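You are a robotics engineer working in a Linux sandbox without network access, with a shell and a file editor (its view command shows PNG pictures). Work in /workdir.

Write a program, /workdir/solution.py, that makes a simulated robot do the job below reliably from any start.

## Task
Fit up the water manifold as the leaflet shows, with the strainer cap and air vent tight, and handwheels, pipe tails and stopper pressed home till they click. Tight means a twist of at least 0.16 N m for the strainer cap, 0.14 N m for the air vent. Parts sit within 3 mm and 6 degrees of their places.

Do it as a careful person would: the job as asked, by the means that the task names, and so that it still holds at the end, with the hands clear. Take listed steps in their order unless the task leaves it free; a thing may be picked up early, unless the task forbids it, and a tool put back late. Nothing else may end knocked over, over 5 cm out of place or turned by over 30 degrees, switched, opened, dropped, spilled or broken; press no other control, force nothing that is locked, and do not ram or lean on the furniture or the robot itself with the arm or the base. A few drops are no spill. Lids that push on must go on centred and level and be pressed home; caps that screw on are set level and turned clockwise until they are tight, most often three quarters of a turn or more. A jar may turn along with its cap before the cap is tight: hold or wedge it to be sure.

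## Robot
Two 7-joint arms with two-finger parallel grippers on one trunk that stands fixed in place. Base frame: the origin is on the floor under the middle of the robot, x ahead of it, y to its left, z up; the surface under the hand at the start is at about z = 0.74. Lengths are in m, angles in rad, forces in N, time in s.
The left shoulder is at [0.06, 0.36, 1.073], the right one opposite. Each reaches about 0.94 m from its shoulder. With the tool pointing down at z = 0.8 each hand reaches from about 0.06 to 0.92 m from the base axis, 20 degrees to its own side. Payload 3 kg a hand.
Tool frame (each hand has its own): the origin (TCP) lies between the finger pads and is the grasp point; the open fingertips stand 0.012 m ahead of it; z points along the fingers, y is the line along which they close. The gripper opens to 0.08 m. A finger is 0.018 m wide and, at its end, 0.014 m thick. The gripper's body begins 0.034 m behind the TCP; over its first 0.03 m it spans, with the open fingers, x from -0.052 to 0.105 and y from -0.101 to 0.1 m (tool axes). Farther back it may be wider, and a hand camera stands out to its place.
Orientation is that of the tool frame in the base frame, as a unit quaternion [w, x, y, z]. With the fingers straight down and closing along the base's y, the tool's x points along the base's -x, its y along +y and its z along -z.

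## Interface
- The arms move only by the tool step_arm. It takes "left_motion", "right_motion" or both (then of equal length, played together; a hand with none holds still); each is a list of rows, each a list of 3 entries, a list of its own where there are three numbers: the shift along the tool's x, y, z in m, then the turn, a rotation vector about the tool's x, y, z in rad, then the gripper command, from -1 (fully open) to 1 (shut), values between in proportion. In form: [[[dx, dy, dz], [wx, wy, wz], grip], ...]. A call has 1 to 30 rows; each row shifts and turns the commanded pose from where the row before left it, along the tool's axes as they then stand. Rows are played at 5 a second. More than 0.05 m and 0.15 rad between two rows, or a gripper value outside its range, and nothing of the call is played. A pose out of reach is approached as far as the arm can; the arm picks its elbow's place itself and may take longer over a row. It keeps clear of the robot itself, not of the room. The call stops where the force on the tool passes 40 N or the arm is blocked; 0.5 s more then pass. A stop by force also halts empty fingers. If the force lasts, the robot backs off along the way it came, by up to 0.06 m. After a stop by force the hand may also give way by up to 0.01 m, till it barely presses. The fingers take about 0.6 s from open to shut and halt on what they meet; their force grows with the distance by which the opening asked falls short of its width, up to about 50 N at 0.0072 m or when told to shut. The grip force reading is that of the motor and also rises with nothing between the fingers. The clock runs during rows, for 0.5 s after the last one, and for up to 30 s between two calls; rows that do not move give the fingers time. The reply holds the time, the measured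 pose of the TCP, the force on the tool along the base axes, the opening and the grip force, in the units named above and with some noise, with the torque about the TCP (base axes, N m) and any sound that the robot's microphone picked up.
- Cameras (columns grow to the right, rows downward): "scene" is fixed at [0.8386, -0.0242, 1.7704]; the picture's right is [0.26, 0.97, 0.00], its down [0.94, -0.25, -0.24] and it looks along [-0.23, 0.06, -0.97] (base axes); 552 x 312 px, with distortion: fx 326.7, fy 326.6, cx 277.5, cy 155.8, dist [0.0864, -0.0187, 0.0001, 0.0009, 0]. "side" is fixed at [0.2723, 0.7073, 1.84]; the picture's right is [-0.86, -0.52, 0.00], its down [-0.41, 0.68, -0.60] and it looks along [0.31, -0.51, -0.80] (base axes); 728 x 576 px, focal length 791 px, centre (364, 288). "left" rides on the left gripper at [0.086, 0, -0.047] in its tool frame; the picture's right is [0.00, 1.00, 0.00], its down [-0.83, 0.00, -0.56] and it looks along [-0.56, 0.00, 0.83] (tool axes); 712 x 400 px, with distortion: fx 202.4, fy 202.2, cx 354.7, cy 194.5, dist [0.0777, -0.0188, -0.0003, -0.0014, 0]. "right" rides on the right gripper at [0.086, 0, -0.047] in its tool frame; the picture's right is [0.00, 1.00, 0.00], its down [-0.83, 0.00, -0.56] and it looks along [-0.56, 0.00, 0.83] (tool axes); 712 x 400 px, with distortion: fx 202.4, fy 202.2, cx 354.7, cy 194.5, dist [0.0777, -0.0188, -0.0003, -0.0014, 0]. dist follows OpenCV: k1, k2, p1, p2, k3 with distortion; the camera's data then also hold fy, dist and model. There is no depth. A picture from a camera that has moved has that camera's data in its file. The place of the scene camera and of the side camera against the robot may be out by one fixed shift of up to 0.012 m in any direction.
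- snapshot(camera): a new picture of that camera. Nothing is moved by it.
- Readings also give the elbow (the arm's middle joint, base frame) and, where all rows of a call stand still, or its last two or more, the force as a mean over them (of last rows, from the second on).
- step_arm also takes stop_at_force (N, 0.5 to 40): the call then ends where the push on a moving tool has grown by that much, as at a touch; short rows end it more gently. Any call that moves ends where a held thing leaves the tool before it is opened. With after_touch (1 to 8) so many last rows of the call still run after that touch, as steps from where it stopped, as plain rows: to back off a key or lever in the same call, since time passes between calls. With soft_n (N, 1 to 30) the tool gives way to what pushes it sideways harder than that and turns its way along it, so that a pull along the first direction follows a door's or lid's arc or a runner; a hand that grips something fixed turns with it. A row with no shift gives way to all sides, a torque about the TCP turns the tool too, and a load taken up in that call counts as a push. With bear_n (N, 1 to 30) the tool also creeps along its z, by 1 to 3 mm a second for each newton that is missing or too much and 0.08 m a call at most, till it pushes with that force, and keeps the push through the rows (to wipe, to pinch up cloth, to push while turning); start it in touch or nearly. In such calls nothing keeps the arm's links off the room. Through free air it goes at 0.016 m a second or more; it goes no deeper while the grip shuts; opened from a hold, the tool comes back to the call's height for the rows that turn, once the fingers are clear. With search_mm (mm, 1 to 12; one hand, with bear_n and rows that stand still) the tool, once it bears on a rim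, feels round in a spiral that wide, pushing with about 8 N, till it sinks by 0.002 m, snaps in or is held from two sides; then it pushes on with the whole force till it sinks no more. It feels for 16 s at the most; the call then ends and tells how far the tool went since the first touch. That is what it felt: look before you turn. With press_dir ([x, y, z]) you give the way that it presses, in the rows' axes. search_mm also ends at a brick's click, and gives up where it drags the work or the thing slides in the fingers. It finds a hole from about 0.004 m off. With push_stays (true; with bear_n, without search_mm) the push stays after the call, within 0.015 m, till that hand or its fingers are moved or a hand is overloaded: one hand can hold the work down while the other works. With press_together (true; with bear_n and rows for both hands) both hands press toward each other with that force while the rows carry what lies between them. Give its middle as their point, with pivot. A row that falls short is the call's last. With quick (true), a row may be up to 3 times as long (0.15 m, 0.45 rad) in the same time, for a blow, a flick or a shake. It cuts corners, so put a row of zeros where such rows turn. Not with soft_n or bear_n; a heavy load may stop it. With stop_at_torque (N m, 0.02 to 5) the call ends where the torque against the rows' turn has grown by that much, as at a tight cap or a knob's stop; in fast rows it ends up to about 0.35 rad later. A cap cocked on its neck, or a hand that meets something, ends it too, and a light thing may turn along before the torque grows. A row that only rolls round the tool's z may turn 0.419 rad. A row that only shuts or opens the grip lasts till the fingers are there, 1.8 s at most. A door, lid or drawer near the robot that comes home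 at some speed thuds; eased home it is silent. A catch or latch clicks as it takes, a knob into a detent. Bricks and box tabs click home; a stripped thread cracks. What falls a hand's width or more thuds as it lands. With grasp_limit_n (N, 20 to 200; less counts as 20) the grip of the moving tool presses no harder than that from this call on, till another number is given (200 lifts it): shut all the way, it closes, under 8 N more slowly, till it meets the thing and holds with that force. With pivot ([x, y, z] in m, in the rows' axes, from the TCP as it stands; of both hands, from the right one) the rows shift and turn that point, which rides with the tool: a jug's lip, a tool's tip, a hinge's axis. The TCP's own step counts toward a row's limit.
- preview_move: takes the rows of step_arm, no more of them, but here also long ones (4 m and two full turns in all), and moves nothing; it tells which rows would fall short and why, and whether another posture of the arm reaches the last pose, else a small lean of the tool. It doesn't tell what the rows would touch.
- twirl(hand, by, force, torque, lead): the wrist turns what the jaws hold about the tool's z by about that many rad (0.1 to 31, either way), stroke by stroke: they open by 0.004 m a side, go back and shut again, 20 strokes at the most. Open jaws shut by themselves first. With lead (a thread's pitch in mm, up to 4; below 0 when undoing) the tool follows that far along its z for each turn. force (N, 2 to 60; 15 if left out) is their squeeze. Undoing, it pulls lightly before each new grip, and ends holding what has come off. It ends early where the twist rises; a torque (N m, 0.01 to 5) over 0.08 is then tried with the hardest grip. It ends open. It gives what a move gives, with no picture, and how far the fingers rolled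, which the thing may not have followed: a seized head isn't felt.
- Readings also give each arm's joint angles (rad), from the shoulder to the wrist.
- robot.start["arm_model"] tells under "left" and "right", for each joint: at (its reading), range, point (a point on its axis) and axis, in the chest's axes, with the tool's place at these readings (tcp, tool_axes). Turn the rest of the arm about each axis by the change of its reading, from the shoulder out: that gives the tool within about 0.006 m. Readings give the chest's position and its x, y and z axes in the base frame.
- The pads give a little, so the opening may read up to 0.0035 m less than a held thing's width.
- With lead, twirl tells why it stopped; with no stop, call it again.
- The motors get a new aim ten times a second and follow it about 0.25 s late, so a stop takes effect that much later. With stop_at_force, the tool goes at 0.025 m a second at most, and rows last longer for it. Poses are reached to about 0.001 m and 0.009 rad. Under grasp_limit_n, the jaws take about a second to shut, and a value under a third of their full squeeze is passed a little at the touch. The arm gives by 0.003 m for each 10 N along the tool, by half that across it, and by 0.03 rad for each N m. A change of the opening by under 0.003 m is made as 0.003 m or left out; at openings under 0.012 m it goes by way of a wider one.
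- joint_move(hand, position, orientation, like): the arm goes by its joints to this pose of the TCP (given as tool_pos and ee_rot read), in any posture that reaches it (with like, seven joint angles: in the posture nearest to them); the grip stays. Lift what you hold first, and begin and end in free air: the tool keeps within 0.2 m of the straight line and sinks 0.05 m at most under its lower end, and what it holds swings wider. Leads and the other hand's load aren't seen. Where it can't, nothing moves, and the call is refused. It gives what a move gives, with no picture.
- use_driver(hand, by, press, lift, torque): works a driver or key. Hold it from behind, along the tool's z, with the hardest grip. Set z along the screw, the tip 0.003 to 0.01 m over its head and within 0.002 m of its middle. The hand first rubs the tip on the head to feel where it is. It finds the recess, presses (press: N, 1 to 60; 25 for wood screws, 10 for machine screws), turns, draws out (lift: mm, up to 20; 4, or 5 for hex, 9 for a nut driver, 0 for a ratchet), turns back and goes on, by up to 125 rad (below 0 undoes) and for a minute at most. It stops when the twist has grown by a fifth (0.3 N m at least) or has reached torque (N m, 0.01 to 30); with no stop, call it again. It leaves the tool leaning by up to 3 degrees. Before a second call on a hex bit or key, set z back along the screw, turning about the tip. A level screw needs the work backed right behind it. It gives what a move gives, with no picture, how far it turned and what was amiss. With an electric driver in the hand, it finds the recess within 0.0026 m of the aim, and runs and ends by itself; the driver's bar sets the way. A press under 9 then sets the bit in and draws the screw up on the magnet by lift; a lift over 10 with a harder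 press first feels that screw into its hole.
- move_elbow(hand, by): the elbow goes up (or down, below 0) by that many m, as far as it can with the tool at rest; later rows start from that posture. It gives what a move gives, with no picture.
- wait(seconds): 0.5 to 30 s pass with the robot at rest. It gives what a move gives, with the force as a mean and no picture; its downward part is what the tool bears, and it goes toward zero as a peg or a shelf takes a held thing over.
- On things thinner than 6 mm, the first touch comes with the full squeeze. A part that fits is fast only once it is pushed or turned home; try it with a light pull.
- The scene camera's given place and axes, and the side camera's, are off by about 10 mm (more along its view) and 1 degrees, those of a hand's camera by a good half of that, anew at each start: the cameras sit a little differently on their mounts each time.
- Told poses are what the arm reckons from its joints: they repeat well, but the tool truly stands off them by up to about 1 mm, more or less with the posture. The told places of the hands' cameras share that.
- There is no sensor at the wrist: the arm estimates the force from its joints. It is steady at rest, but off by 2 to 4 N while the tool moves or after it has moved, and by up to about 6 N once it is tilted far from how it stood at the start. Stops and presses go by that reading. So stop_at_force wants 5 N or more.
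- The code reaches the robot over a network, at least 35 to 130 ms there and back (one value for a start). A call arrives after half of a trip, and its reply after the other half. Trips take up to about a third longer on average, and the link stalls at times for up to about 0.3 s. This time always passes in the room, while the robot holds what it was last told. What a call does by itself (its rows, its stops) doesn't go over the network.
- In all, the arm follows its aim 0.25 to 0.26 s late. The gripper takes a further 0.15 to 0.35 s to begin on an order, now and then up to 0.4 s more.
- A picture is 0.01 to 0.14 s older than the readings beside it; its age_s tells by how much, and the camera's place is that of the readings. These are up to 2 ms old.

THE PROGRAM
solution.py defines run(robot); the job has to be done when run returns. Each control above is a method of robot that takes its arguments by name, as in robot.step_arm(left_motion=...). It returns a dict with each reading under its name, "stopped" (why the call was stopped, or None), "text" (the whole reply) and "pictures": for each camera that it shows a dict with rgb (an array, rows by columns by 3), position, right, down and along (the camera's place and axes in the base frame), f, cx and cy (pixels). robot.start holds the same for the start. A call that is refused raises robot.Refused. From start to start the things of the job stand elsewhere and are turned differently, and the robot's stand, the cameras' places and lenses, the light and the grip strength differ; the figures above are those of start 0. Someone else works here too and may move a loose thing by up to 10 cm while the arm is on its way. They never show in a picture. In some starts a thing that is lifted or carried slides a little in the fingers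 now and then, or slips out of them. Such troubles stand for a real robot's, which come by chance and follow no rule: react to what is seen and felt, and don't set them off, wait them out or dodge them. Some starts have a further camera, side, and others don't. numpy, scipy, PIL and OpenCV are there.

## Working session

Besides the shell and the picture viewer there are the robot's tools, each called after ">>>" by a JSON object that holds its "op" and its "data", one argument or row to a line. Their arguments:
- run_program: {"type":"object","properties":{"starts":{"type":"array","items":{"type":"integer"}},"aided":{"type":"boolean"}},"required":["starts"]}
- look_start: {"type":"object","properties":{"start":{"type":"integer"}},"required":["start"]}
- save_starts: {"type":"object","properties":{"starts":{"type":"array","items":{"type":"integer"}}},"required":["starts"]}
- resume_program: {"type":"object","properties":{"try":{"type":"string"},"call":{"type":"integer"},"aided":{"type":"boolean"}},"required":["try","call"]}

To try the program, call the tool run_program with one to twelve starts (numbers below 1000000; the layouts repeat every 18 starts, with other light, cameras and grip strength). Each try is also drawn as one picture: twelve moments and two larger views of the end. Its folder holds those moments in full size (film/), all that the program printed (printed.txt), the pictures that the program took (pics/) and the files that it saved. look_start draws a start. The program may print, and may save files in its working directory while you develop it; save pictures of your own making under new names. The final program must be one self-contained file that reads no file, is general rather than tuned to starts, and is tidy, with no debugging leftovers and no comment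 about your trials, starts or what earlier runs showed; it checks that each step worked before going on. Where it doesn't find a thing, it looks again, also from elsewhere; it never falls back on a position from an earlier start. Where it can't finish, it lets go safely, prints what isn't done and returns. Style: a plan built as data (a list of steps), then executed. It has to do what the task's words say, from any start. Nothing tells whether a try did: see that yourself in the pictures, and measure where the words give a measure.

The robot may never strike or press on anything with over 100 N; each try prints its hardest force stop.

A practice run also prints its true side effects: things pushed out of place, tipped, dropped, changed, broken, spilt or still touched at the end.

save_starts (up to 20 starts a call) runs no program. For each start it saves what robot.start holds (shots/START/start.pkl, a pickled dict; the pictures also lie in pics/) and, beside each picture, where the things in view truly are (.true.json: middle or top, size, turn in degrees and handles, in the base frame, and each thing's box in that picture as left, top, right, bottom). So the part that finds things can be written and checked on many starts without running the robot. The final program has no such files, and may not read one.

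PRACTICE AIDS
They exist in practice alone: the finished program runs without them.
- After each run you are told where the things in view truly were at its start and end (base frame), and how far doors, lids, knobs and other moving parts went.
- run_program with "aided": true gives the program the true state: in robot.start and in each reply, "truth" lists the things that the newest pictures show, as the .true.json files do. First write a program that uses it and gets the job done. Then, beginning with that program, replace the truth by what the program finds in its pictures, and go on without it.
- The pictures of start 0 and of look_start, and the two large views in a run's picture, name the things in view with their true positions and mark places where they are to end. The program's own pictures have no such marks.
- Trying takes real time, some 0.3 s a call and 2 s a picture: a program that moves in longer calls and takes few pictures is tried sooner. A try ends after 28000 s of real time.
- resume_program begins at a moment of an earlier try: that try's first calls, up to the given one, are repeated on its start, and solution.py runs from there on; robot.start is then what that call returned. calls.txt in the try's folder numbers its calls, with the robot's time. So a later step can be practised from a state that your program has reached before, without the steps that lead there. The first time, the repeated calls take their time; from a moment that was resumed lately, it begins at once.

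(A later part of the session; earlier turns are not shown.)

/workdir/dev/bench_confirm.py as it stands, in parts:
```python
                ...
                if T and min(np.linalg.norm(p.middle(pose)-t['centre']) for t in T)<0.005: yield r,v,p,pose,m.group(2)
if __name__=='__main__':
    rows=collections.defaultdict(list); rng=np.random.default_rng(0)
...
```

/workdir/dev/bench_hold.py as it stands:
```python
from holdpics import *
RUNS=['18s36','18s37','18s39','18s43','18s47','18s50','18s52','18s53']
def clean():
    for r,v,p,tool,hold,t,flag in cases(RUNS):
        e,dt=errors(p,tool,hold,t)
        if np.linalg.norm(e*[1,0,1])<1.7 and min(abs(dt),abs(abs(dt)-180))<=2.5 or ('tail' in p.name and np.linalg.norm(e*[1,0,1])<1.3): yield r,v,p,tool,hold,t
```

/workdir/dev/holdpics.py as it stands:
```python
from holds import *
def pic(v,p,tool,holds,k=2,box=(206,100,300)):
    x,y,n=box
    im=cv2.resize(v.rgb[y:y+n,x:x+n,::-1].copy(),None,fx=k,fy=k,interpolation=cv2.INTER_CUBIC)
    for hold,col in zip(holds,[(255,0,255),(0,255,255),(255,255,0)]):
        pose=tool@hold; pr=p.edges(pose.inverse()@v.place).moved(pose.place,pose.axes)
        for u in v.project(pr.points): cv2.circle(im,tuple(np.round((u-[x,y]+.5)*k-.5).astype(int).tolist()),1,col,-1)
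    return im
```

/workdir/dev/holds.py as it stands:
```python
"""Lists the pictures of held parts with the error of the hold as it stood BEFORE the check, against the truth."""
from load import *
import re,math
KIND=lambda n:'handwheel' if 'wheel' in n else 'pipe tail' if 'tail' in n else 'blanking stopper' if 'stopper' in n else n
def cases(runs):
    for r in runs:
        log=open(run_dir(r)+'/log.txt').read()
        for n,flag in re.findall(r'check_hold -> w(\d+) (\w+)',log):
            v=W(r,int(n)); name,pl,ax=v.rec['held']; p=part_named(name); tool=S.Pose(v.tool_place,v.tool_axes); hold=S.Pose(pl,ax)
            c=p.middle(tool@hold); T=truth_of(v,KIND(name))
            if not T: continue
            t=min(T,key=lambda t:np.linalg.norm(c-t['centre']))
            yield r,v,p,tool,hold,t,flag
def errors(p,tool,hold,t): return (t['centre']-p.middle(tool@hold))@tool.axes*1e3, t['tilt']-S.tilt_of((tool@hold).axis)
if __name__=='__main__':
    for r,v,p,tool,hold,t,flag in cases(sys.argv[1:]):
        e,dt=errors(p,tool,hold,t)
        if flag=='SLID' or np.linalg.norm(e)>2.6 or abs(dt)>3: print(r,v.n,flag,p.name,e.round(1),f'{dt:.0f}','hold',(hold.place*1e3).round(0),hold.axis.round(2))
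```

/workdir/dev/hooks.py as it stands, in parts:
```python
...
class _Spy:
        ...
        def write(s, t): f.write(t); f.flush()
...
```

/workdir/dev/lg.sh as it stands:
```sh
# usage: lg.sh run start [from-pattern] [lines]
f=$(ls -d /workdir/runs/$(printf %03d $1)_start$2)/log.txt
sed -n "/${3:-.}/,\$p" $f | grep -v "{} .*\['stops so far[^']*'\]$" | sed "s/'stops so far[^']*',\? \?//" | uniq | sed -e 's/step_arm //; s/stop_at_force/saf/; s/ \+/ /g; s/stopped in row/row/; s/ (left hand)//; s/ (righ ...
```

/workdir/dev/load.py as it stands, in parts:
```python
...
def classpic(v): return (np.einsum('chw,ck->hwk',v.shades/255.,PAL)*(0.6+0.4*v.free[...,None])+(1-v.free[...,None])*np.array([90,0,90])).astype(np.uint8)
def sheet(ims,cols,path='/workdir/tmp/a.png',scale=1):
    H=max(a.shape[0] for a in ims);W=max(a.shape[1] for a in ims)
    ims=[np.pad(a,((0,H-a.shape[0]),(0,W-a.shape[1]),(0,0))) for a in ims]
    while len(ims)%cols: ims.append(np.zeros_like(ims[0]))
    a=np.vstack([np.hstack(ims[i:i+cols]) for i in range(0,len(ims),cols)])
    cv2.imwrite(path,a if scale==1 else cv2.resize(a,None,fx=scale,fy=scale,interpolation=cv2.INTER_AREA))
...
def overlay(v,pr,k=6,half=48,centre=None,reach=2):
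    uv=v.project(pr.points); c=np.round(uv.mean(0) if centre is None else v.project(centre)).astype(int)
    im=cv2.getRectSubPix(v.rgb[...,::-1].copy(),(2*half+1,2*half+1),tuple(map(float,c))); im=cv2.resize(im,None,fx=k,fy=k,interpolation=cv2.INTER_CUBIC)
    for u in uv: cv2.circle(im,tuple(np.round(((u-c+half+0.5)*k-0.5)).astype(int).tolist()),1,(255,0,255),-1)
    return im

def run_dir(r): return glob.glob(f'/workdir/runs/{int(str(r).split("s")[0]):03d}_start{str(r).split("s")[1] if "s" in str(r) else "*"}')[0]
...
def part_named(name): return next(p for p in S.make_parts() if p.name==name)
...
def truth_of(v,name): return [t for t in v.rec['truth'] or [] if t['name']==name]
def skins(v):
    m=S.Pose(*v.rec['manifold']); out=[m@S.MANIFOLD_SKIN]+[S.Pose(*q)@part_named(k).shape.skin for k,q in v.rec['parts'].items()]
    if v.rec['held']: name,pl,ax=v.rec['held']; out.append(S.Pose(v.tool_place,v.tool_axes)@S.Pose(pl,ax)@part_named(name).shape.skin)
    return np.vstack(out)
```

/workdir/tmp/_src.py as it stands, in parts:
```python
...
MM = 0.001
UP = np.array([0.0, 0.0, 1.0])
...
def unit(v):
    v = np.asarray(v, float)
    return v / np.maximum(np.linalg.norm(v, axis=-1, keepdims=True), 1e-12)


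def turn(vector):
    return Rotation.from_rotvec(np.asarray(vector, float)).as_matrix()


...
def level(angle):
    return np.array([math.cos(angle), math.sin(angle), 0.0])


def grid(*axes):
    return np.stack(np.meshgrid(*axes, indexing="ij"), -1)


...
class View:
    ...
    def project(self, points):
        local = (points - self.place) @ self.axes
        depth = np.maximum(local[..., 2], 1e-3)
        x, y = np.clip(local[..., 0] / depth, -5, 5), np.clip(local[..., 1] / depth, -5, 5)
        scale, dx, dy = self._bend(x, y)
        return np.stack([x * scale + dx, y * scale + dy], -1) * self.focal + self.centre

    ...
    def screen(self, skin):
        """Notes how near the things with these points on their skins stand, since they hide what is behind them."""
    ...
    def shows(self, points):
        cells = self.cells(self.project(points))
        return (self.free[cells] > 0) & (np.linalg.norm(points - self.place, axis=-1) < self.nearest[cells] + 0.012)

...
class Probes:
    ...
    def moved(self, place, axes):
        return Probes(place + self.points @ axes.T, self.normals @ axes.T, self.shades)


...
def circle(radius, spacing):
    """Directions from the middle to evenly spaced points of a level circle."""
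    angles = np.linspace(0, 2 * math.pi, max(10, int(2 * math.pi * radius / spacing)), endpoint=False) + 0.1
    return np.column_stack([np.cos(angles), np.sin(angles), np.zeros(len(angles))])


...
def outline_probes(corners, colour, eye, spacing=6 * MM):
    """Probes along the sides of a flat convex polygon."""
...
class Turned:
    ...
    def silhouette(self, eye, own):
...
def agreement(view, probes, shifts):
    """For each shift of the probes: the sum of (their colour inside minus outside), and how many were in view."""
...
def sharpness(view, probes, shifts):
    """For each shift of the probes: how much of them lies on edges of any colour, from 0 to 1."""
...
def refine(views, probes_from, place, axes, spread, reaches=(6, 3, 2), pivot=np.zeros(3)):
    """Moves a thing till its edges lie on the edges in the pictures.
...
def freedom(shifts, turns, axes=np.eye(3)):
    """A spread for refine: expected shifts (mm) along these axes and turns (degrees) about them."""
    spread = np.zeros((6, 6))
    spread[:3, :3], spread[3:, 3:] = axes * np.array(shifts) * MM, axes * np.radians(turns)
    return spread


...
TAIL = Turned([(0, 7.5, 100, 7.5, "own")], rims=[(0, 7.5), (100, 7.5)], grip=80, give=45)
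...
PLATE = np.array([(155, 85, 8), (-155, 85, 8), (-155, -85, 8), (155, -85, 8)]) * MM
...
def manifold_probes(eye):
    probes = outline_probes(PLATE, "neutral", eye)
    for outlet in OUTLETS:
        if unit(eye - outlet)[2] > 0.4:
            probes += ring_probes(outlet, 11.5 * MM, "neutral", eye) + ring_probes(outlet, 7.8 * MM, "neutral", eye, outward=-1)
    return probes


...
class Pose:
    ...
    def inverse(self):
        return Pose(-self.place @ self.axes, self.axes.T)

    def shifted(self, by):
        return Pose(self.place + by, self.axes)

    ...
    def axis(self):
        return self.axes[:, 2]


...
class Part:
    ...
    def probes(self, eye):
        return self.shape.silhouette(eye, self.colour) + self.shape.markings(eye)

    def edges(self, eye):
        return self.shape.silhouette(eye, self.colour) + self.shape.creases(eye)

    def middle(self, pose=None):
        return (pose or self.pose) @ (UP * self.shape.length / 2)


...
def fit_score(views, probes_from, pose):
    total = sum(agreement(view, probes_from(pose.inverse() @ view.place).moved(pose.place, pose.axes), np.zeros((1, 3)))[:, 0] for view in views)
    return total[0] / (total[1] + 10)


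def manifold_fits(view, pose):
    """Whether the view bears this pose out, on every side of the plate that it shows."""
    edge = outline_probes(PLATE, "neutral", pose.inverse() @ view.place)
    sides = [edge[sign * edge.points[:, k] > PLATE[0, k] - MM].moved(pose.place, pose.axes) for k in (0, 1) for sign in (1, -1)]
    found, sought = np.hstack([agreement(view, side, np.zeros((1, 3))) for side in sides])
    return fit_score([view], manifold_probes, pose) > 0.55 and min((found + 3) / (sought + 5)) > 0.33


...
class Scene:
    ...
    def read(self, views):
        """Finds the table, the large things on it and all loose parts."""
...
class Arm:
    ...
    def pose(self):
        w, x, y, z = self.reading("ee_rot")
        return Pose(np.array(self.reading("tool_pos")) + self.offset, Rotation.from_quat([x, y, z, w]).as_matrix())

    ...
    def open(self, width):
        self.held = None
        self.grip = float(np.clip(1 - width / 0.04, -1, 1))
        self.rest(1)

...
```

```bash
cd /workdir/dev && W=190 bash lg.sh 18 52 "=== strainer" 14 | grep "mm ->"; python - <<'E'
from holdpics import *
ims=[]
for r,n,name in (('18s47',27,'air vent'),('18s47',28,'air vent'),('18s50',20,'air vent'),('18s50',21,'air vent')):
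    v=W(r,n); p=part_named(name); pose=S.Pose(*v.rec['parts'][name])
    print(r,n,truth_of(v,name),p.middle(pose))
    ims+= [overlay(v,p.probes(pose.inverse()@v.place).moved(pose.place,pose.axes),k=2,half=100)]
for n in (15,19):
    v=W('18s52',n); m=S.Pose(*v.rec['manifold']); v.screen(skins(v))
    seen=S.Pose(*S.refine([v], S.manifold_probes, m.place, m.axes, S.freedom((4, 4, 0.5), (0.15, 0.15, 2)), (9, 5, 3, 2)))
    print(S.fit_score([v],S.manifold_probes,seen),S.manifold_fits(v,seen),(seen.place-m.place)*1e3,truth_of(v,'manifold'))
    im=bgr(v); pr=S.manifold_probes(seen.inverse()@v.place).moved(seen.place,seen.axes)
    for u,s in zip(v.project(pr.points),v.shows(pr.points)): cv2.circle(im,tuple(np.round(u).astype(int).tolist()),1,(255,0,255) if s else (255,255,0),-1)
    cv2.imwrite(f'/workdir/tmp/m{n}.png',np.hstack([im,classpic(v)]))
sheet([np.hstack(ims),cv2.imread('/workdir/tmp/m15.png')],1)
E
```

```text
[52|124] mm -> w15 REFOUND 0.45 [744.68 2.3 ] yaw 92.51
[60|146] mm -> w19 REFOUND 0.47 [744.61 2.46] yaw 92.49
[68|167] mm -> w23 REFOUND 0.46 [744.51 2.38] yaw 92.52
[76|189] mm -> w27 REFOUND 0.44 [744.61 2.4 ] yaw 92.50
[84|211] mm -> w31 REFOUND 0.48 [744.53 2.32] yaw 92.52
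18s47 27 [{'name': 'air vent', 'centre': [0.774, 0.398, 0.754], 'size': [0.028, 0.028, 0.056], 'yaw': 61.0, 'tilt': 90, 'foot_top_z': [0.738, 0.77]}] [0.774 0.397 0.754]
18s47 28 [{'name': 'air vent', 'centre': [0.774, 0.398, 0.754], 'size': [0.028, 0.028, 0.056], 'yaw': 61.0, 'tilt': 90, 'foot_top_z': [0.738, 0.77]}] [0.774 0.397 0.754]
18s50 20 [{'name': 'air vent', 'centre': [0.72, 0.352, 0.754], 'size': [0.028, 0.028, 0.056], 'yaw': -44.0, 'tilt': 90, 'foot_top_z': [0.74, 0.768]}] [0.72  0.351 0.754]
18s50 21 [{'name': 'air vent', 'centre': [0.72, 0.352, 0.754], 'size': [0.028, 0.028, 0.056], 'yaw': -44.0, 'tilt': 90, 'foot_top_z': [0.74, 0.768]}] [0.72  0.351 0.754]
0.5352453355172381 False [ 0.68   0.252 -0.239] []
0.5251213300346148 False [ 0.265  0.365 -0.226] []
```

View /workdir/tmp/a.png

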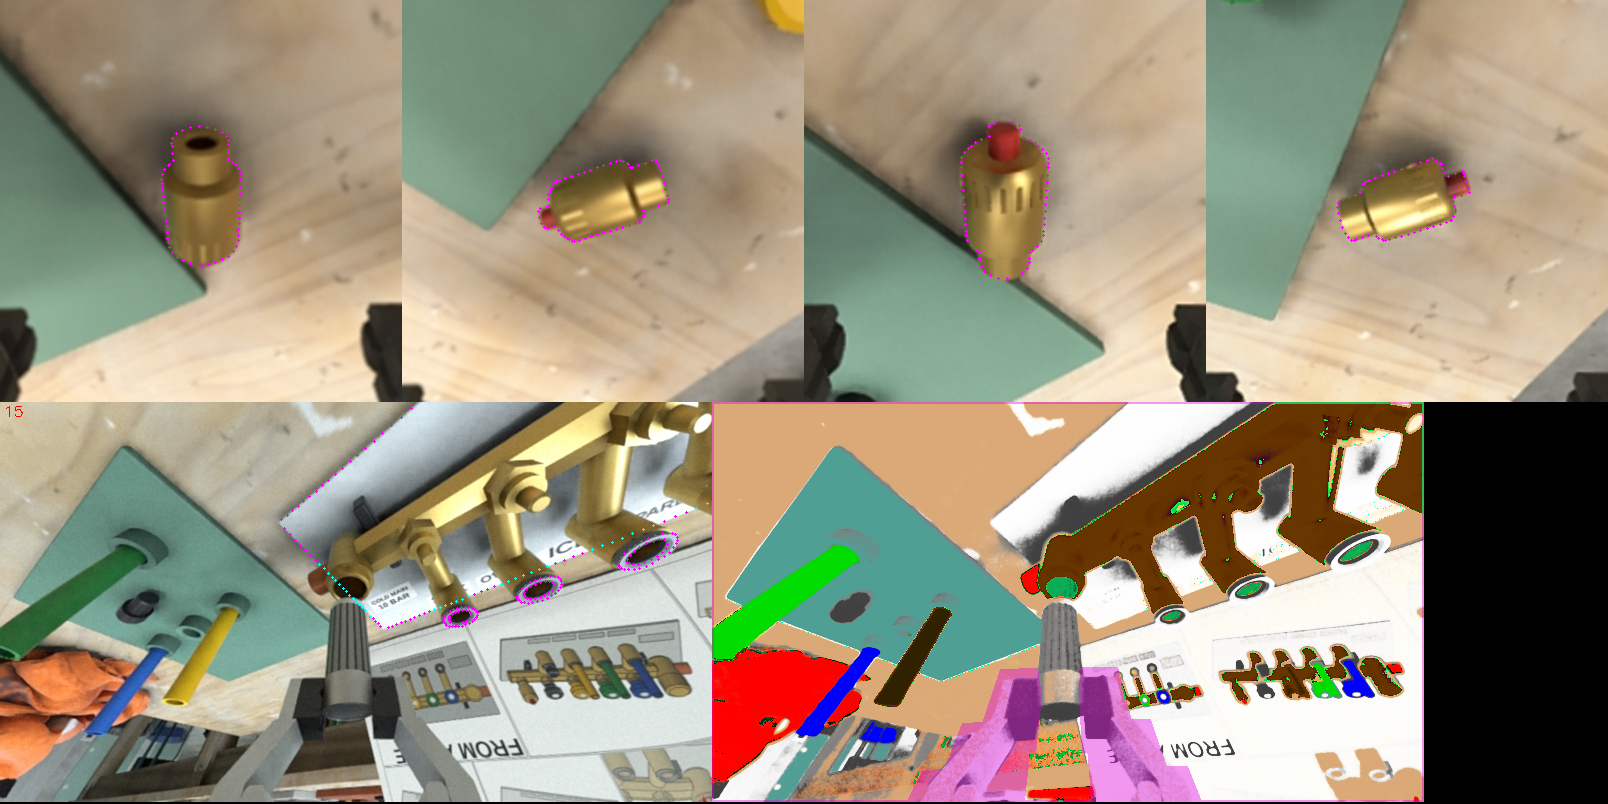

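```bash
cd /workdir/dev && W=190 bash lg.sh 18 52 "=== yellow hand" 16; echo; W=190 bash lg.sh 18 53 "=== green pipe" 32 | grep -v "mm ->"; cat > bench_mm.py <<'E'
from bench_hold import *
rng=np.random.default_rng(1); P=[];N=[]
def traits(v,pose):
    edge=S.outline_probes(S.PLATE,"neutral",pose.inverse()@v.place)
    sides=[edge[sign*edge.points[:,k]>S.PLATE[0,k]-1e-3].moved(pose.place,pose.axes) for k in (0,1) for sign in (1,-1)]
    found,sought=np.hstack([S.agreement(v,side,np.zeros((1,3))) for side in sides])
    return S.fit_score([v],S.manifold_probes,pose),min((found+3)/(sought+5))
for r in RUNS:
    for n in re.findall(r'measure_manifold -> w(\d+)',open(run_dir(r)+'/log.txt').read()):
        v=W(r,int(n)); m=S.Pose(*v.rec['manifold']); v.screen(skins(v))
        fit=lambda m:S.Pose(*S.refine([v], S.manifold_probes, m.place, m.axes, S.freedom((4, 4, 0.5), (0.15, 0.15, 2)), (9, 5, 3, 2)))
        q=fit(m); P.append(traits(v,q))
        for k in range(6):
            by=S.level(rng.uniform(0,6.28))*rng.uniform(0.008,0.1) if k<4 else m.axes[:,0]*rng.choice([-0.048,0.048,0.015,-0.015])
            m2=S.Pose(m.place+by,S.turn(S.UP*rng.normal()*0.1*(k<3))@m.axes); q2=fit(m2)
            if np.linalg.norm(q2.place-q.place)>0.003: N.append((*traits(v,q2),np.linalg.norm(q2.place-m2.place)))
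P=np.array(P);N=np.array(N)
print(len(P),len(N),np.sort(P[:,0])[:12],np.sort(P[:,1])[:12])
for a,b in ((0.55,0.33),(0.45,0.33),(0.4,0.33),(0.45,0.25),(0.45,0.4)): print(a,b,((P[:,0]<=a)|(P[:,1]<=b)).sum(),((N[:,0]>a)&(N[:,1]>b)).sum(),((N[:,0]>a)&(N[:,1]>b)&(N[:,2]<0.003)).sum())
E
python bench_mm.py
```

```text
[343|962] fit ==================== yellow handwheel
[346|967] confirm -> w93 True [883.38 291.21 767.21] z[ 0. 0. -1.] T [1.38 0.21 0.56] tilt 180
[346|967] take left yellow handwheel [883.4 291.2 768.2] yaw -20 tilt 20.0 cost 1.8 w 21/37
[349|976] . left {'saf': 9} [883.4 291.8 767.8] F [-1.7, 0.5, 0.8] o 0.0372 []
Fitting the yellow handwheel: the fingers shut at 30 mm on the yellow handwheel; trying again.
[352|980] survey 
[384|1040] survey -> manifold [740.82 3.12 740. ] stopper [656.0, -329.0, 759.0]; yellow handwheel [884.0, 292.0, 754.0]; black handwheel [651.0, 306.0, 761.0]; blue pipe tail [705.0, -390.0
[384|1040] fit ==================== yellow handwheel
[389|1067] confirm -> w108 True [884.43 291.72 767.31] z[ 0. 0. -1.] T [ 1.43 -0.28 0.66] tilt 180
[389|1067] take left yellow handwheel [884.4 291.7 768.3] yaw -10 tilt 20.0 cost 1.8 w 21/37
[392|1076] . left {'saf': 9} [883.4 292.3 767.9] F [-2.0, 0.2, 0.5] o 0.0372 []
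[394|1078] put_down left for left
[396|1083] check_hold -> w109 SLID hold [-5.84 -0. 5.59] z[ 0.35 -0. 0.94] T [ 1.75 -2.77 -0.62] tilt 180
[398|1086] check_hold -> w110 ok hold [-5.84 -0. 5.59] z[ 0.35 -0. 0.94] T [ 2.05 -2.13 -0.8 ] tilt 180
[400|1090] . left {'saf': 5} [775.6 378.2 777.5] F [-0.4, -0.9, 0.9] o 0.0197 ['row 5 FORCE']
[402|1092] put_down -> [776. 377.3 837.8] yaw -60 tilt 20.4

[304|860] fit ==================== green pipe tail
[307|866] confirm -> w59 True [ 641.52 -255.28 747.95] z[-0.07 0.01 1. ] T [ 4.17 -0.69 -0.17] tilt 0
[307|866] take right green pipe tail [ 636.2 -254.3 827.8] yaw -10 tilt 3.9 cost 1.1 w 15/31
[310|875] . right {'saf': 9} [ 635.7 -253.8 827.6] F [-0.7, 2.3, -0.9] o 0.0307 []
[314|881] check_hold -> w60 ok hold [ 0.31 0. 79.93] z[-0. -0. -1.] T [ 4.81 -1.48 -0.25] tilt 4
[317|885] . right {'saf': 6} [702.2 30.6 884.3] F [0.0, 1.0, -1.3] o 0.0146 ['row 3 FORCE']
[317|885] depth -> -0.1 lateral [ 0.19 -0.62] [702.9 30.3 884.6] yaw -11 tilt 0.3
[318|902] . right {'bear_n': 8, 'search_mm': 3} [701.2 30.2 883.7] F [2.5, 1.9, 7.9] o 0.0146 ['the right tool went since the first touch: [-0.0013, -0.0005, -0.0004]']
[318|902] depth -> 0.4 lateral [-0.13 -0.61] [701.9 29.9 884. ] yaw -12 tilt 0.7
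[319|904] . right {'saf': 6} [700.1 29.8 884. ] F [-0.1, 2.2, -0.5] o 0.0146 ['row 3 FORCE']
[319|904] depth -> 0.1 lateral [-1.09 -1.18] [700.8 29.5 884.3] yaw -12 tilt 0.8
[322|906] check_hold -> w61 ok hold [ 0.31 0. 79.93] z[-0. -0. -1.] T [ 5.03 -1.22 -0.38] tilt 4
[325|910] . right {'saf': 6} [702.6 30.8 883.6] F [-0.1, 1.0, 0.2] o 0.0146 ['row 3 FORCE']
[325|910] depth -> 0.7 lateral [0.43 0.4 ] [703.3 30.3 883.7] yaw -12 tilt 0.4
[326|928] . right {'bear_n': 8, 'search_mm': 3} [701.5 30.2 883.3] F [3.8, -1.2, 7.1] o 0.0146 ['the right tool went since the first touch: [-0.0014, -0.0006, -0.0003]']
[326|928] depth -> 1.0 lateral [ 0.59 -0.5 ] [702.2 29.7 883.4] yaw -13 tilt 1.2
[327|929] . right {'saf': 6} [699.8 30.7 883.4] F [0.1, 0.2, -0.9] o 0.0146 ['row 3 FORCE']
[327|929] depth -> 0.9 lateral [-2.24 -0.04] [700.5 30.2 883.5] yaw -13 tilt 0.4
[330|931] check_hold -> w62 ok hold [ 0.31 0. 79.93] z[-0. -0. -1.] T [ 4.74 -1.2 -1.07] tilt 5
[333|936] . right {'saf': 6} [702.7 30.9 883.1] F [-0.4, 0.7, -0.9] o 0.0146 ['row 4 FORCE']
[333|936] depth -> 1.1 lateral [ 0.5 -0.27] [703.7 30.7 883.4] yaw -12 tilt 0.4
[334|953] . right {'bear_n': 8, 'search_mm': 3} [702.2 31.4 882.7] F [0.3, -3.2, 7.3] o 0.0146 ['the right tool went since the first touch: [-0.0006, 0.0005, -0.0004]']
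[334|953] depth -> 1.5 lateral [ 0.45 -0.13] [703.2 31.2 883. ] yaw -11 tilt 0.7
[335|954] . right {'saf': 6} [701.9 31.7 882.7] F [-1.7, 1.2, -0.9] o 0.0146 ['row 3 FORCE']
[335|954] depth -> 1.5 lateral [-0.03 0.03] [702.9 31.5 883. ] yaw -12 tilt 0.8
[338|957] check_hold -> w63 SLID hold [13.19 0. 76.66] z[-0.17 -0. -0.98] T [ 0.96 -0.36 0.78] tilt 4
[340|960] check_hold -> w64 SLID hold [ 6.81 0. 77.4 ] z[-0.1 -0. -0.99] T [ 2.76 -0.62 1.33] tilt 6
206 1190 [0.461 0.469 0.487 0.5   0.501 0.502 0.503 0.512 0.52  0.525 0.535 0.545] [0.325 0.363 0.364 0.37  0.378 0.38  0.393 0.395 0.398 0.399 0.422 0.447]
0.55 0.33 13 35 29
0.45 0.33 1 50 42
0.4 0.33 1 50 42
0.45 0.25 0 68 58
0.45 0.4 10 38 32
```

```bash
cd /workdir/dev && cat > bench_mm.py <<'E'
from bench_hold import *
rng=np.random.default_rng(1); P=[];N=[]
def traits(v,pose):
    eye=pose.inverse()@v.place
    edge=S.outline_probes(S.PLATE,"neutral",eye)
    sides=[edge[sign*edge.points[:,k]>S.PLATE[0,k]-1e-3].moved(pose.place,pose.axes) for k in (0,1) for sign in (1,-1)]
    allp=S.manifold_probes(eye); sides.append(allp[allp.points[:,2]>0.02].moved(pose.place,pose.axes))
    found,sought=np.hstack([S.agreement(v,side,np.zeros((1,3))) for side in sides])
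    pr=allp.moved(pose.place,pose.axes); pr=pr[v.shows(pr.points)]
    sh=[S.sharpness(v,s[v.shows(s.points)],np.zeros((1,3)))[0] if v.shows(s.points).sum()>12 else np.nan for s in sides]
    return S.fit_score([v],S.manifold_probes,pose),min(((found+3)/(sought+5))[:4]),found[4]/(sought[4]+1),S.sharpness(v,pr,np.zeros((1,3)))[0],np.nanmin(sh),sh[4]
for r in RUNS:
    for n in re.findall(r'measure_manifold -> w(\d+)',open(run_dir(r)+'/log.txt').read()):
        v=W(r,int(n)); m=S.Pose(*v.rec['manifold']); v.screen(skins(v))
        fit=lambda m:S.Pose(*S.refine([v], S.manifold_probes, m.place, m.axes, S.freedom((4, 4, 0.5), (0.15, 0.15, 2)), (9, 5, 3, 2)))
        q=fit(m); P.append(traits(v,q))
        for k in range(6):
            by=S.level(rng.uniform(0,6.28))*rng.uniform(0.008,0.1) if k<4 else m.axes[:,0]*rng.choice([-0.048,0.048,0.015,-0.015])
            m2=S.Pose(m.place+by,S.turn(S.UP*rng.normal()*0.1*(k<3))@m.axes); q2=fit(m2)
            if np.linalg.norm(q2.place-q.place)>0.003: N.append((*traits(v,q2),*((q2.place-q.place)@q.axes)[:2]*1e3,k))
P=np.array(P);N=np.array(N); np.savez('/workdir/tmp/mm.npz',P=P,N=N)
for k in range(6): print(k,np.sort(P[:,k])[:8])
print(N[(N[:,0]>0.45)&(N[:,1]>0.33)].round(2))
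E
python bench_mm.py 2>/dev/null
```

```text
0 [0.461 0.469 0.487 0.5   0.501 0.502 0.503 0.512]
1 [0.325 0.363 0.364 0.37  0.378 0.38  0.393 0.395]
2 [0.    0.    0.184 0.189 0.272 0.287 0.302 0.324]
3 [0.352 0.359 0.361 0.367 0.369 0.37  0.372 0.378]
4 [0.078 0.083 0.092 0.1   0.113 0.117 0.119 0.122]
5 [0.207 0.228 0.247 0.253 0.253 0.263 0.276 0.278]
[[  0.55   0.43   0.54   0.34   0.29   0.3   48.21  -0.07   4.  ]
 [  0.66   0.43   0.65   0.42   0.39   0.39  48.05  -0.03   4.  ]
 [  0.71   0.6    0.69   0.49   0.42   0.47 -48.07   0.02   5.  ]
 [  0.81   0.43   0.85   0.45   0.4    0.43  48.22  -0.06   5.  ]
 [  0.64   0.43   0.6    0.44   0.25   0.42  48.23   0.03   5.  ]
 [  0.75   0.6    0.76   0.51   0.19   0.51 -48.34   0.06   4.  ]
 [  0.52   0.39   0.5    0.41   0.21   0.41  47.76  -0.05   5.  ]
 [  0.61   0.43   0.58   0.41   0.15   0.39 -48.08   0.     4.  ]
 [  0.61   0.43   0.58   0.41   0.15   0.39 -48.08   0.     5.  ]
 [  0.46   0.43   0.29   0.28   0.09   0.17 -48.6   -0.01   4.  ]
 [  0.46   0.4    0.3    0.28   0.07   0.16 -48.44  -0.     5.  ]
 [  0.58   0.6    0.     0.34   0.34    nan  -0.07 -39.35   1.  ]
 [  0.64   0.43   0.63   0.44   0.16   0.42 -48.11  -0.05   4.  ]
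 [  0.63   0.43   0.62   0.35   0.29   0.33 -47.91   0.32   4.  ]
 [  0.66   0.43   0.66   0.34   0.28   0.32 -47.67   0.37   4.  ]
 [  0.64   0.6    0.     0.32   0.35    nan   0.06 -48.91   3.  ]
 [  0.46   0.6    0.42   0.33   0.18   0.33  -4.02  -0.34   2.  ]
 [  0.66   0.6    0.67   0.33   0.13   0.33 -47.98  -0.19   4.  ]
 [  0.5    0.33   0.59   0.26   0.23   0.23 -48.09  -0.16   4.  ]
 [  0.5    0.33   0.59   0.26   0.23   0.23 -48.09  -0.16   5.  ]
 [  0.57   0.43   0.55   0.32   0.27   0.29  48.     0.14   5.  ]
 [  0.52   0.35   0.42   0.35   0.13   0.32 -47.99   0.01   2.  ]
 [  0.52   0.35   0.42   0.35   0.13   0.32 -47.96   0.02   4.  ]
 [  0.52   0.35   0.42   0.35   0.13   0.32 -47.96   0.02   5.  ]
 [  0.66   0.43   0.65   0.36   0.3    0.34 -47.92   0.     4.  ]
 [  0.68   0.43   0.64   0.47   0.25   0.46 -48.19  -0.02   2.  ]
 [  0.68   0.43   0.64   0.47   0.24   0.46 -48.2    0.01   4.  ]
 [  0.64   0.6    0.64   0.46   0.35   0.44 -47.74   0.07   0.  ]
 [  0.61   0.6    0.62   0.45   0.35   0.42 -47.8    0.21   5.  ]
 [  0.75   0.5    0.77   0.45   0.28   0.4  -47.93   0.01   5.  ]
 [  0.73   0.43   0.75   0.41   0.28   0.34 -47.98   0.04   4.  ]
 [  0.73   0.43   0.75   0.41   0.28   0.34 -47.98   0.04   5.  ]
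 [  0.5    0.43   0.44   0.37   0.26   0.34 -47.9   -0.03   5.  ]
 [  0.54   0.43   0.46   0.39   0.16   0.36  47.92  -0.01   4.  ]
 [  0.56   0.43   0.5    0.37   0.18   0.34  48.14   0.01   5.  ]
 [  0.65   0.38   0.64   0.46   0.32   0.45 -48.18   0.     4.  ]
 [  0.5    0.4    0.52   0.4    0.24   0.38 -48.31   0.07   5.  ]
 [  0.49   0.4    0.5    0.4    0.22   0.39 -48.34   0.04   5.  ]
 [  0.58   0.5    0.61   0.41   0.2    0.4  -48.06  -0.03   5.  ]
 [  0.64   0.5    0.59   0.44   0.3    0.39 -48.53   0.13   4.  ]
 [  0.6    0.43   0.55   0.42   0.31   0.38 -48.37   0.08   4.  ]
 [  0.59   0.34   0.54   0.42   0.29   0.37 -48.21   0.04   3.  ]
 [  0.5    0.43   0.35   0.32   0.07   0.23  49.31  -0.04   4.  ]
 [  0.65   0.6    0.69   0.34   0.28   0.28 -48.2    0.16   2.  ]
 [  0.7    0.33   0.67   0.5    0.25   0.51  48.04   0.01   5.  ]
 [  0.79   0.6    0.81   0.52   0.38   0.51 -47.68   0.09   4.  ]
 [  0.77   0.43   0.78   0.44   0.25   0.42  49.05  -0.11   2.  ]
 [  0.54   0.43   0.49   0.41   0.37   0.37  48.07  -0.01   4.  ]
 [  0.67   0.33   0.65   0.42   0.38   0.38  48.04  -0.     4.  ]
 [  0.7    0.33   0.71   0.42   0.38   0.38 -48.09  -0.01   4.  ]]
```

```bash
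cd /workdir/dev && cat ed.py && cat > t_hold.py <<'E'
from bench_hold import *
from S import *
import collections
def slide(part, view, hold, TH, PX, PL, CW):
    tool, options = Pose(view.tool_place, view.tool_axes), []
    shifts = grid(np.arange(-6, 7) * MM, [0.0], np.arange(-6, 30) * MM).reshape(-1, 3)
    downhill = unit(-UP @ tool.axes * [1, 0, 1])
    unlikely = PX * np.linalg.norm(shifts - 0.8 * np.maximum(shifts @ downhill, 0)[:, None] * downhill, axis=1)
    for lean in np.radians(np.arange(-20, 21, 2)):
        leaning = Pose(np.zeros(3), turn([0, lean, 0])) @ hold
        pose = tool @ leaning; eye = pose.inverse() @ view.place
        a = agreement(view, part.shape.silhouette(eye, part.colour).moved(pose.place, pose.axes), shifts @ tool.axes.T)
        score = sharpness(view, part.edges(eye).moved(pose.place, pose.axes), shifts @ tool.axes.T) + CW * a[0] / (a[1] + 10)
        score -= unlikely + PL * abs(lean)
        options.append((score.max(), score[(abs(shifts).max(1) < 1.5 * MM) & (abs(lean) < 0.01)].max(initial=-1), leaning.shifted(shifts[score.argmax()])))
    best, _, new = max(options, key=lambda option: option[0])
    slid = best > max(option[1] for option in options) + TH
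    new = new if slid else hold
    if part.shape is TAIL:
        pose = tool @ new
        new = tool.inverse() @ Pose(*refine([view], part.probes, pose.place, pose.axes, freedom((0.7, 0.5, 1), (0, 4, 0), tool.axes), (6, 3, 2), pivot=new.inverse().place))
    return new
if __name__=='__main__':
    args=[float(a) for a in sys.argv[1:]]
    rows=collections.defaultdict(list); rng=np.random.default_rng(0)
    for r,v,p,tool,hold,t in clean():
        if hold.axis[2]>-0.7: continue
        down=unit(-UP@tool.axes*[1,0,1])
        if p.shape is TAIL:
            pose=tool@hold; hold=tool.inverse() @ Pose(*refine([v], p.probes, pose.place, pose.axes, freedom((0.7, 0.5, 1), (0, 4, 0), tool.axes), (6, 3, 2), pivot=hold.inverse().place))
        for label,s,l in (('none',0,0),('s4',4,0),('s10',10,rng.normal()*3),('s22',22,rng.normal()*4),('lean',0,rng.choice([-1,1])*rng.uniform(3,10))):
            assumed=Pose(np.zeros(3),turn([0,math.radians(l),0]))@hold.shifted(-down*s*MM)
            new=slide(p,v,assumed,*args); e=(new.place-hold.place)@hold.axes*1e3
            rows[KIND(p.name),label].append((np.hypot(*e[:2]),abs(e[2]),math.degrees(math.acos(min(1,new.axis@hold.axis)))))
    for k in sorted({k for k,_ in rows}):
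        print(f'{k:17s}',' | '.join(f"{lab} bad {int(((x[:,0]>2.5)|(x[:,1]>3.5)|(x[:,2]>5)).sum())}/{len(x)} med {np.median(x,0).round(1)}" for lab in ('none','s4','s10','s22','lean') for x in [np.array(rows[k,lab])]))
E
(OMP_NUM_THREADS=1 python t_hold.py 0.06 15 0.3 0.5 > ../tmp/h1.txt &  OMP_NUM_THREADS=1 python t_hold.py 0.04 20 0.3 0.25 > ../tmp/h2.txt; wait); cat ../tmp/h1.txt; echo; cat ../tmp/h2.txt
```

```text
def sub(f,a,b):
    f='/workdir/'+f; s=open(f).read(); assert s.count(a)==1,(f,a,s.count(a)); open(f,'w').write(s.replace(a,b))
air vent          none bad 0/13 med [0. 0. 0.] | s4 bad 0/13 med [1.2 0.  2. ] | s10 bad 8/13 med [1.5 1.2 2.9] | s22 bad 5/13 med [0.4 1.  1.7] | lean bad 3/13 med [1.2 0.  1.4]
blanking stopper  none bad 0/25 med [0. 0. 0.] | s4 bad 6/25 med [1.  0.2 2. ] | s10 bad 20/25 med [1.4 0.8 6.5] | s22 bad 16/25 med [1.  1.1 5.3] | lean bad 12/25 med [1.7 0.2 4.1]
handwheel         none bad 0/35 med [0. 0. 0.] | s4 bad 0/35 med [1.  0.1 0. ] | s10 bad 3/35 med [1.  0.2 1.1] | s22 bad 6/35 med [1.  0.7 1.4] | lean bad 3/35 med [0.5 0.  1.2]
pipe tail         none bad 0/15 med [0.1 0.2 0.2] | s4 bad 0/15 med [1.3 2.1 1.4] | s10 bad 14/15 med [2.3 8.9 2.3] | s22 bad 15/15 med [ 1.2 20.9  1.3] | lean bad 1/15 med [0.3 0.1 0.7]
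strainer          none bad 0/11 med [0. 0. 0.] | s4 bad 7/11 med [0. 4. 0.] | s10 bad 6/11 med [1.7 2.1 1.6] | s22 bad 8/11 med [2.  6.4 3.1] | lean bad 6/11 med [3.1 0.1 2.1]
strainer cap      none bad 0/10 med [0. 0. 0.] | s4 bad 3/10 med [0.4 1.  0. ] | s10 bad 8/10 med [0.9 5.1 7. ] | s22 bad 4/10 med [1.1 1.  0.7] | lean bad 6/10 med [1.9 0.1 5.3]

air vent          none bad 0/13 med [0. 0. 0.] | s4 bad 0/13 med [1. 0. 0.] | s10 bad 2/13 med [0.8 0.9 1.1] | s22 bad 1/13 med [1.  1.  1.1] | lean bad 3/13 med [1.1 0.  1.1]
blanking stopper  none bad 0/25 med [0. 0. 0.] | s4 bad 4/25 med [1.  0.1 0. ] | s10 bad 12/25 med [0.7 0.6 4.3] | s22 bad 14/25 med [0.8 1.  5.3] | lean bad 9/25 med [0.6 0.  1.1]
handwheel         none bad 0/35 med [0. 0. 0.] | s4 bad 0/35 med [0.5 0.1 0. ] | s10 bad 0/35 med [0.7 0.1 0.9] | s22 bad 3/35 med [1.  0.4 1.2] | lean bad 0/35 med [0.5 0.  1.1]
pipe tail         none bad 0/15 med [0.1 0.2 0.2] | s4 bad 0/15 med [0.2 0.2 0.8] | s10 bad 11/15 med [2.5 7.7 2.3] | s22 bad 15/15 med [ 1.2 21.2  1.3] | lean bad 2/15 med [0.5 0.1 0.7]
strainer          none bad 0/11 med [0. 0. 0.] | s4 bad 3/11 med [1. 1. 0.] | s10 bad 3/11 med [0.9 0.8 1.1] | s22 bad 8/11 med [2.  6.4 3.1] | lean bad 3/11 med [1.2 0.2 0.2]
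strainer cap      none bad 0/10 med [0. 0. 0.] | s4 bad 0/10 med [0.6 1.  2. ] | s10 bad 0/10 med [1.2 0.  1.4] | s22 bad 3/10 med [1.1 1.  1.3] | lean bad 4/10 med [2.2 0.2 3.2]
```

```bash
cd /workdir/dev && python - <<'E'
s=open('t_hold.py').read()
a=s.index("        a = agreement"); b=s.index("        score -= unlikely")
s=s[:a]+'''        edges, outline = part.edges(eye).moved(pose.place, pose.axes), part.shape.silhouette(eye, part.colour).moved(pose.place, pose.axes)
        flank = abs(edges.normals @ tool.axes[:, 1]) > 0.9
        a = agreement(view, outline[abs(outline.normals @ tool.axes[:, 1]) < 0.9], shifts @ tool.axes.T)
        score = FW * sharpness(view, edges[flank], shifts @ tool.axes.T) + (1 - FW) * sharpness(view, edges[~flank], shifts @ tool.axes.T) + CW * a[0] / (a[1] + 10)
'''+s[b:]
s=s.replace("TH, PX, PL, CW)","TH, PX, PL, CW, FW)").replace('''f"{lab} bad {int(((x[:,0]>2.5)|(x[:,1]>3.5)|(x[:,2]>5)).sum())}/{len(x)} med {np.median(x,0).round(1)}"''','''f"{lab} {int(((x[:,0]>2.5)|(x[:,1]>3.5)|(x[:,2]>5)).sum())}/{len(x)}"''')
open('t_hold.py','w').write(s)
E
export OMP_NUM_THREADS=1; (python t_hold.py 0.04 20 0.3 0.15 0.4 > ../tmp/h1.txt &  python t_hold.py 0.04 12 0.2 0.15 0.3 > ../tmp/h2.txt; wait); cat ../tmp/h1.txt; echo; cat ../tmp/h2.txt
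```

```text
air vent          none 0/13 | s4 0/13 | s10 1/13 | s22 1/13 | lean 3/13
blanking stopper  none 0/25 | s4 1/25 | s10 5/25 | s22 14/25 | lean 9/25
handwheel         none 0/35 | s4 0/35 | s10 0/35 | s22 5/35 | lean 2/35
pipe tail         none 0/15 | s4 0/15 | s10 7/15 | s22 4/15 | lean 3/15
strainer          none 0/11 | s4 6/11 | s10 2/11 | s22 6/11 | lean 6/11
strainer cap      none 0/10 | s4 2/10 | s10 0/10 | s22 1/10 | lean 6/10

air vent          none 0/13 | s4 0/13 | s10 1/13 | s22 0/13 | lean 3/13
blanking stopper  none 0/25 | s4 6/25 | s10 12/25 | s22 14/25 | lean 9/25
handwheel         none 0/35 | s4 2/35 | s10 0/35 | s22 3/35 | lean 2/35
pipe tail         none 0/15 | s4 0/15 | s10 5/15 | s22 6/15 | lean 3/15
strainer          none 0/11 | s4 1/11 | s10 1/11 | s22 4/11 | lean 4/11
strainer cap      none 0/10 | s4 0/10 | s10 0/10 | s22 3/10 | lean 4/10
```

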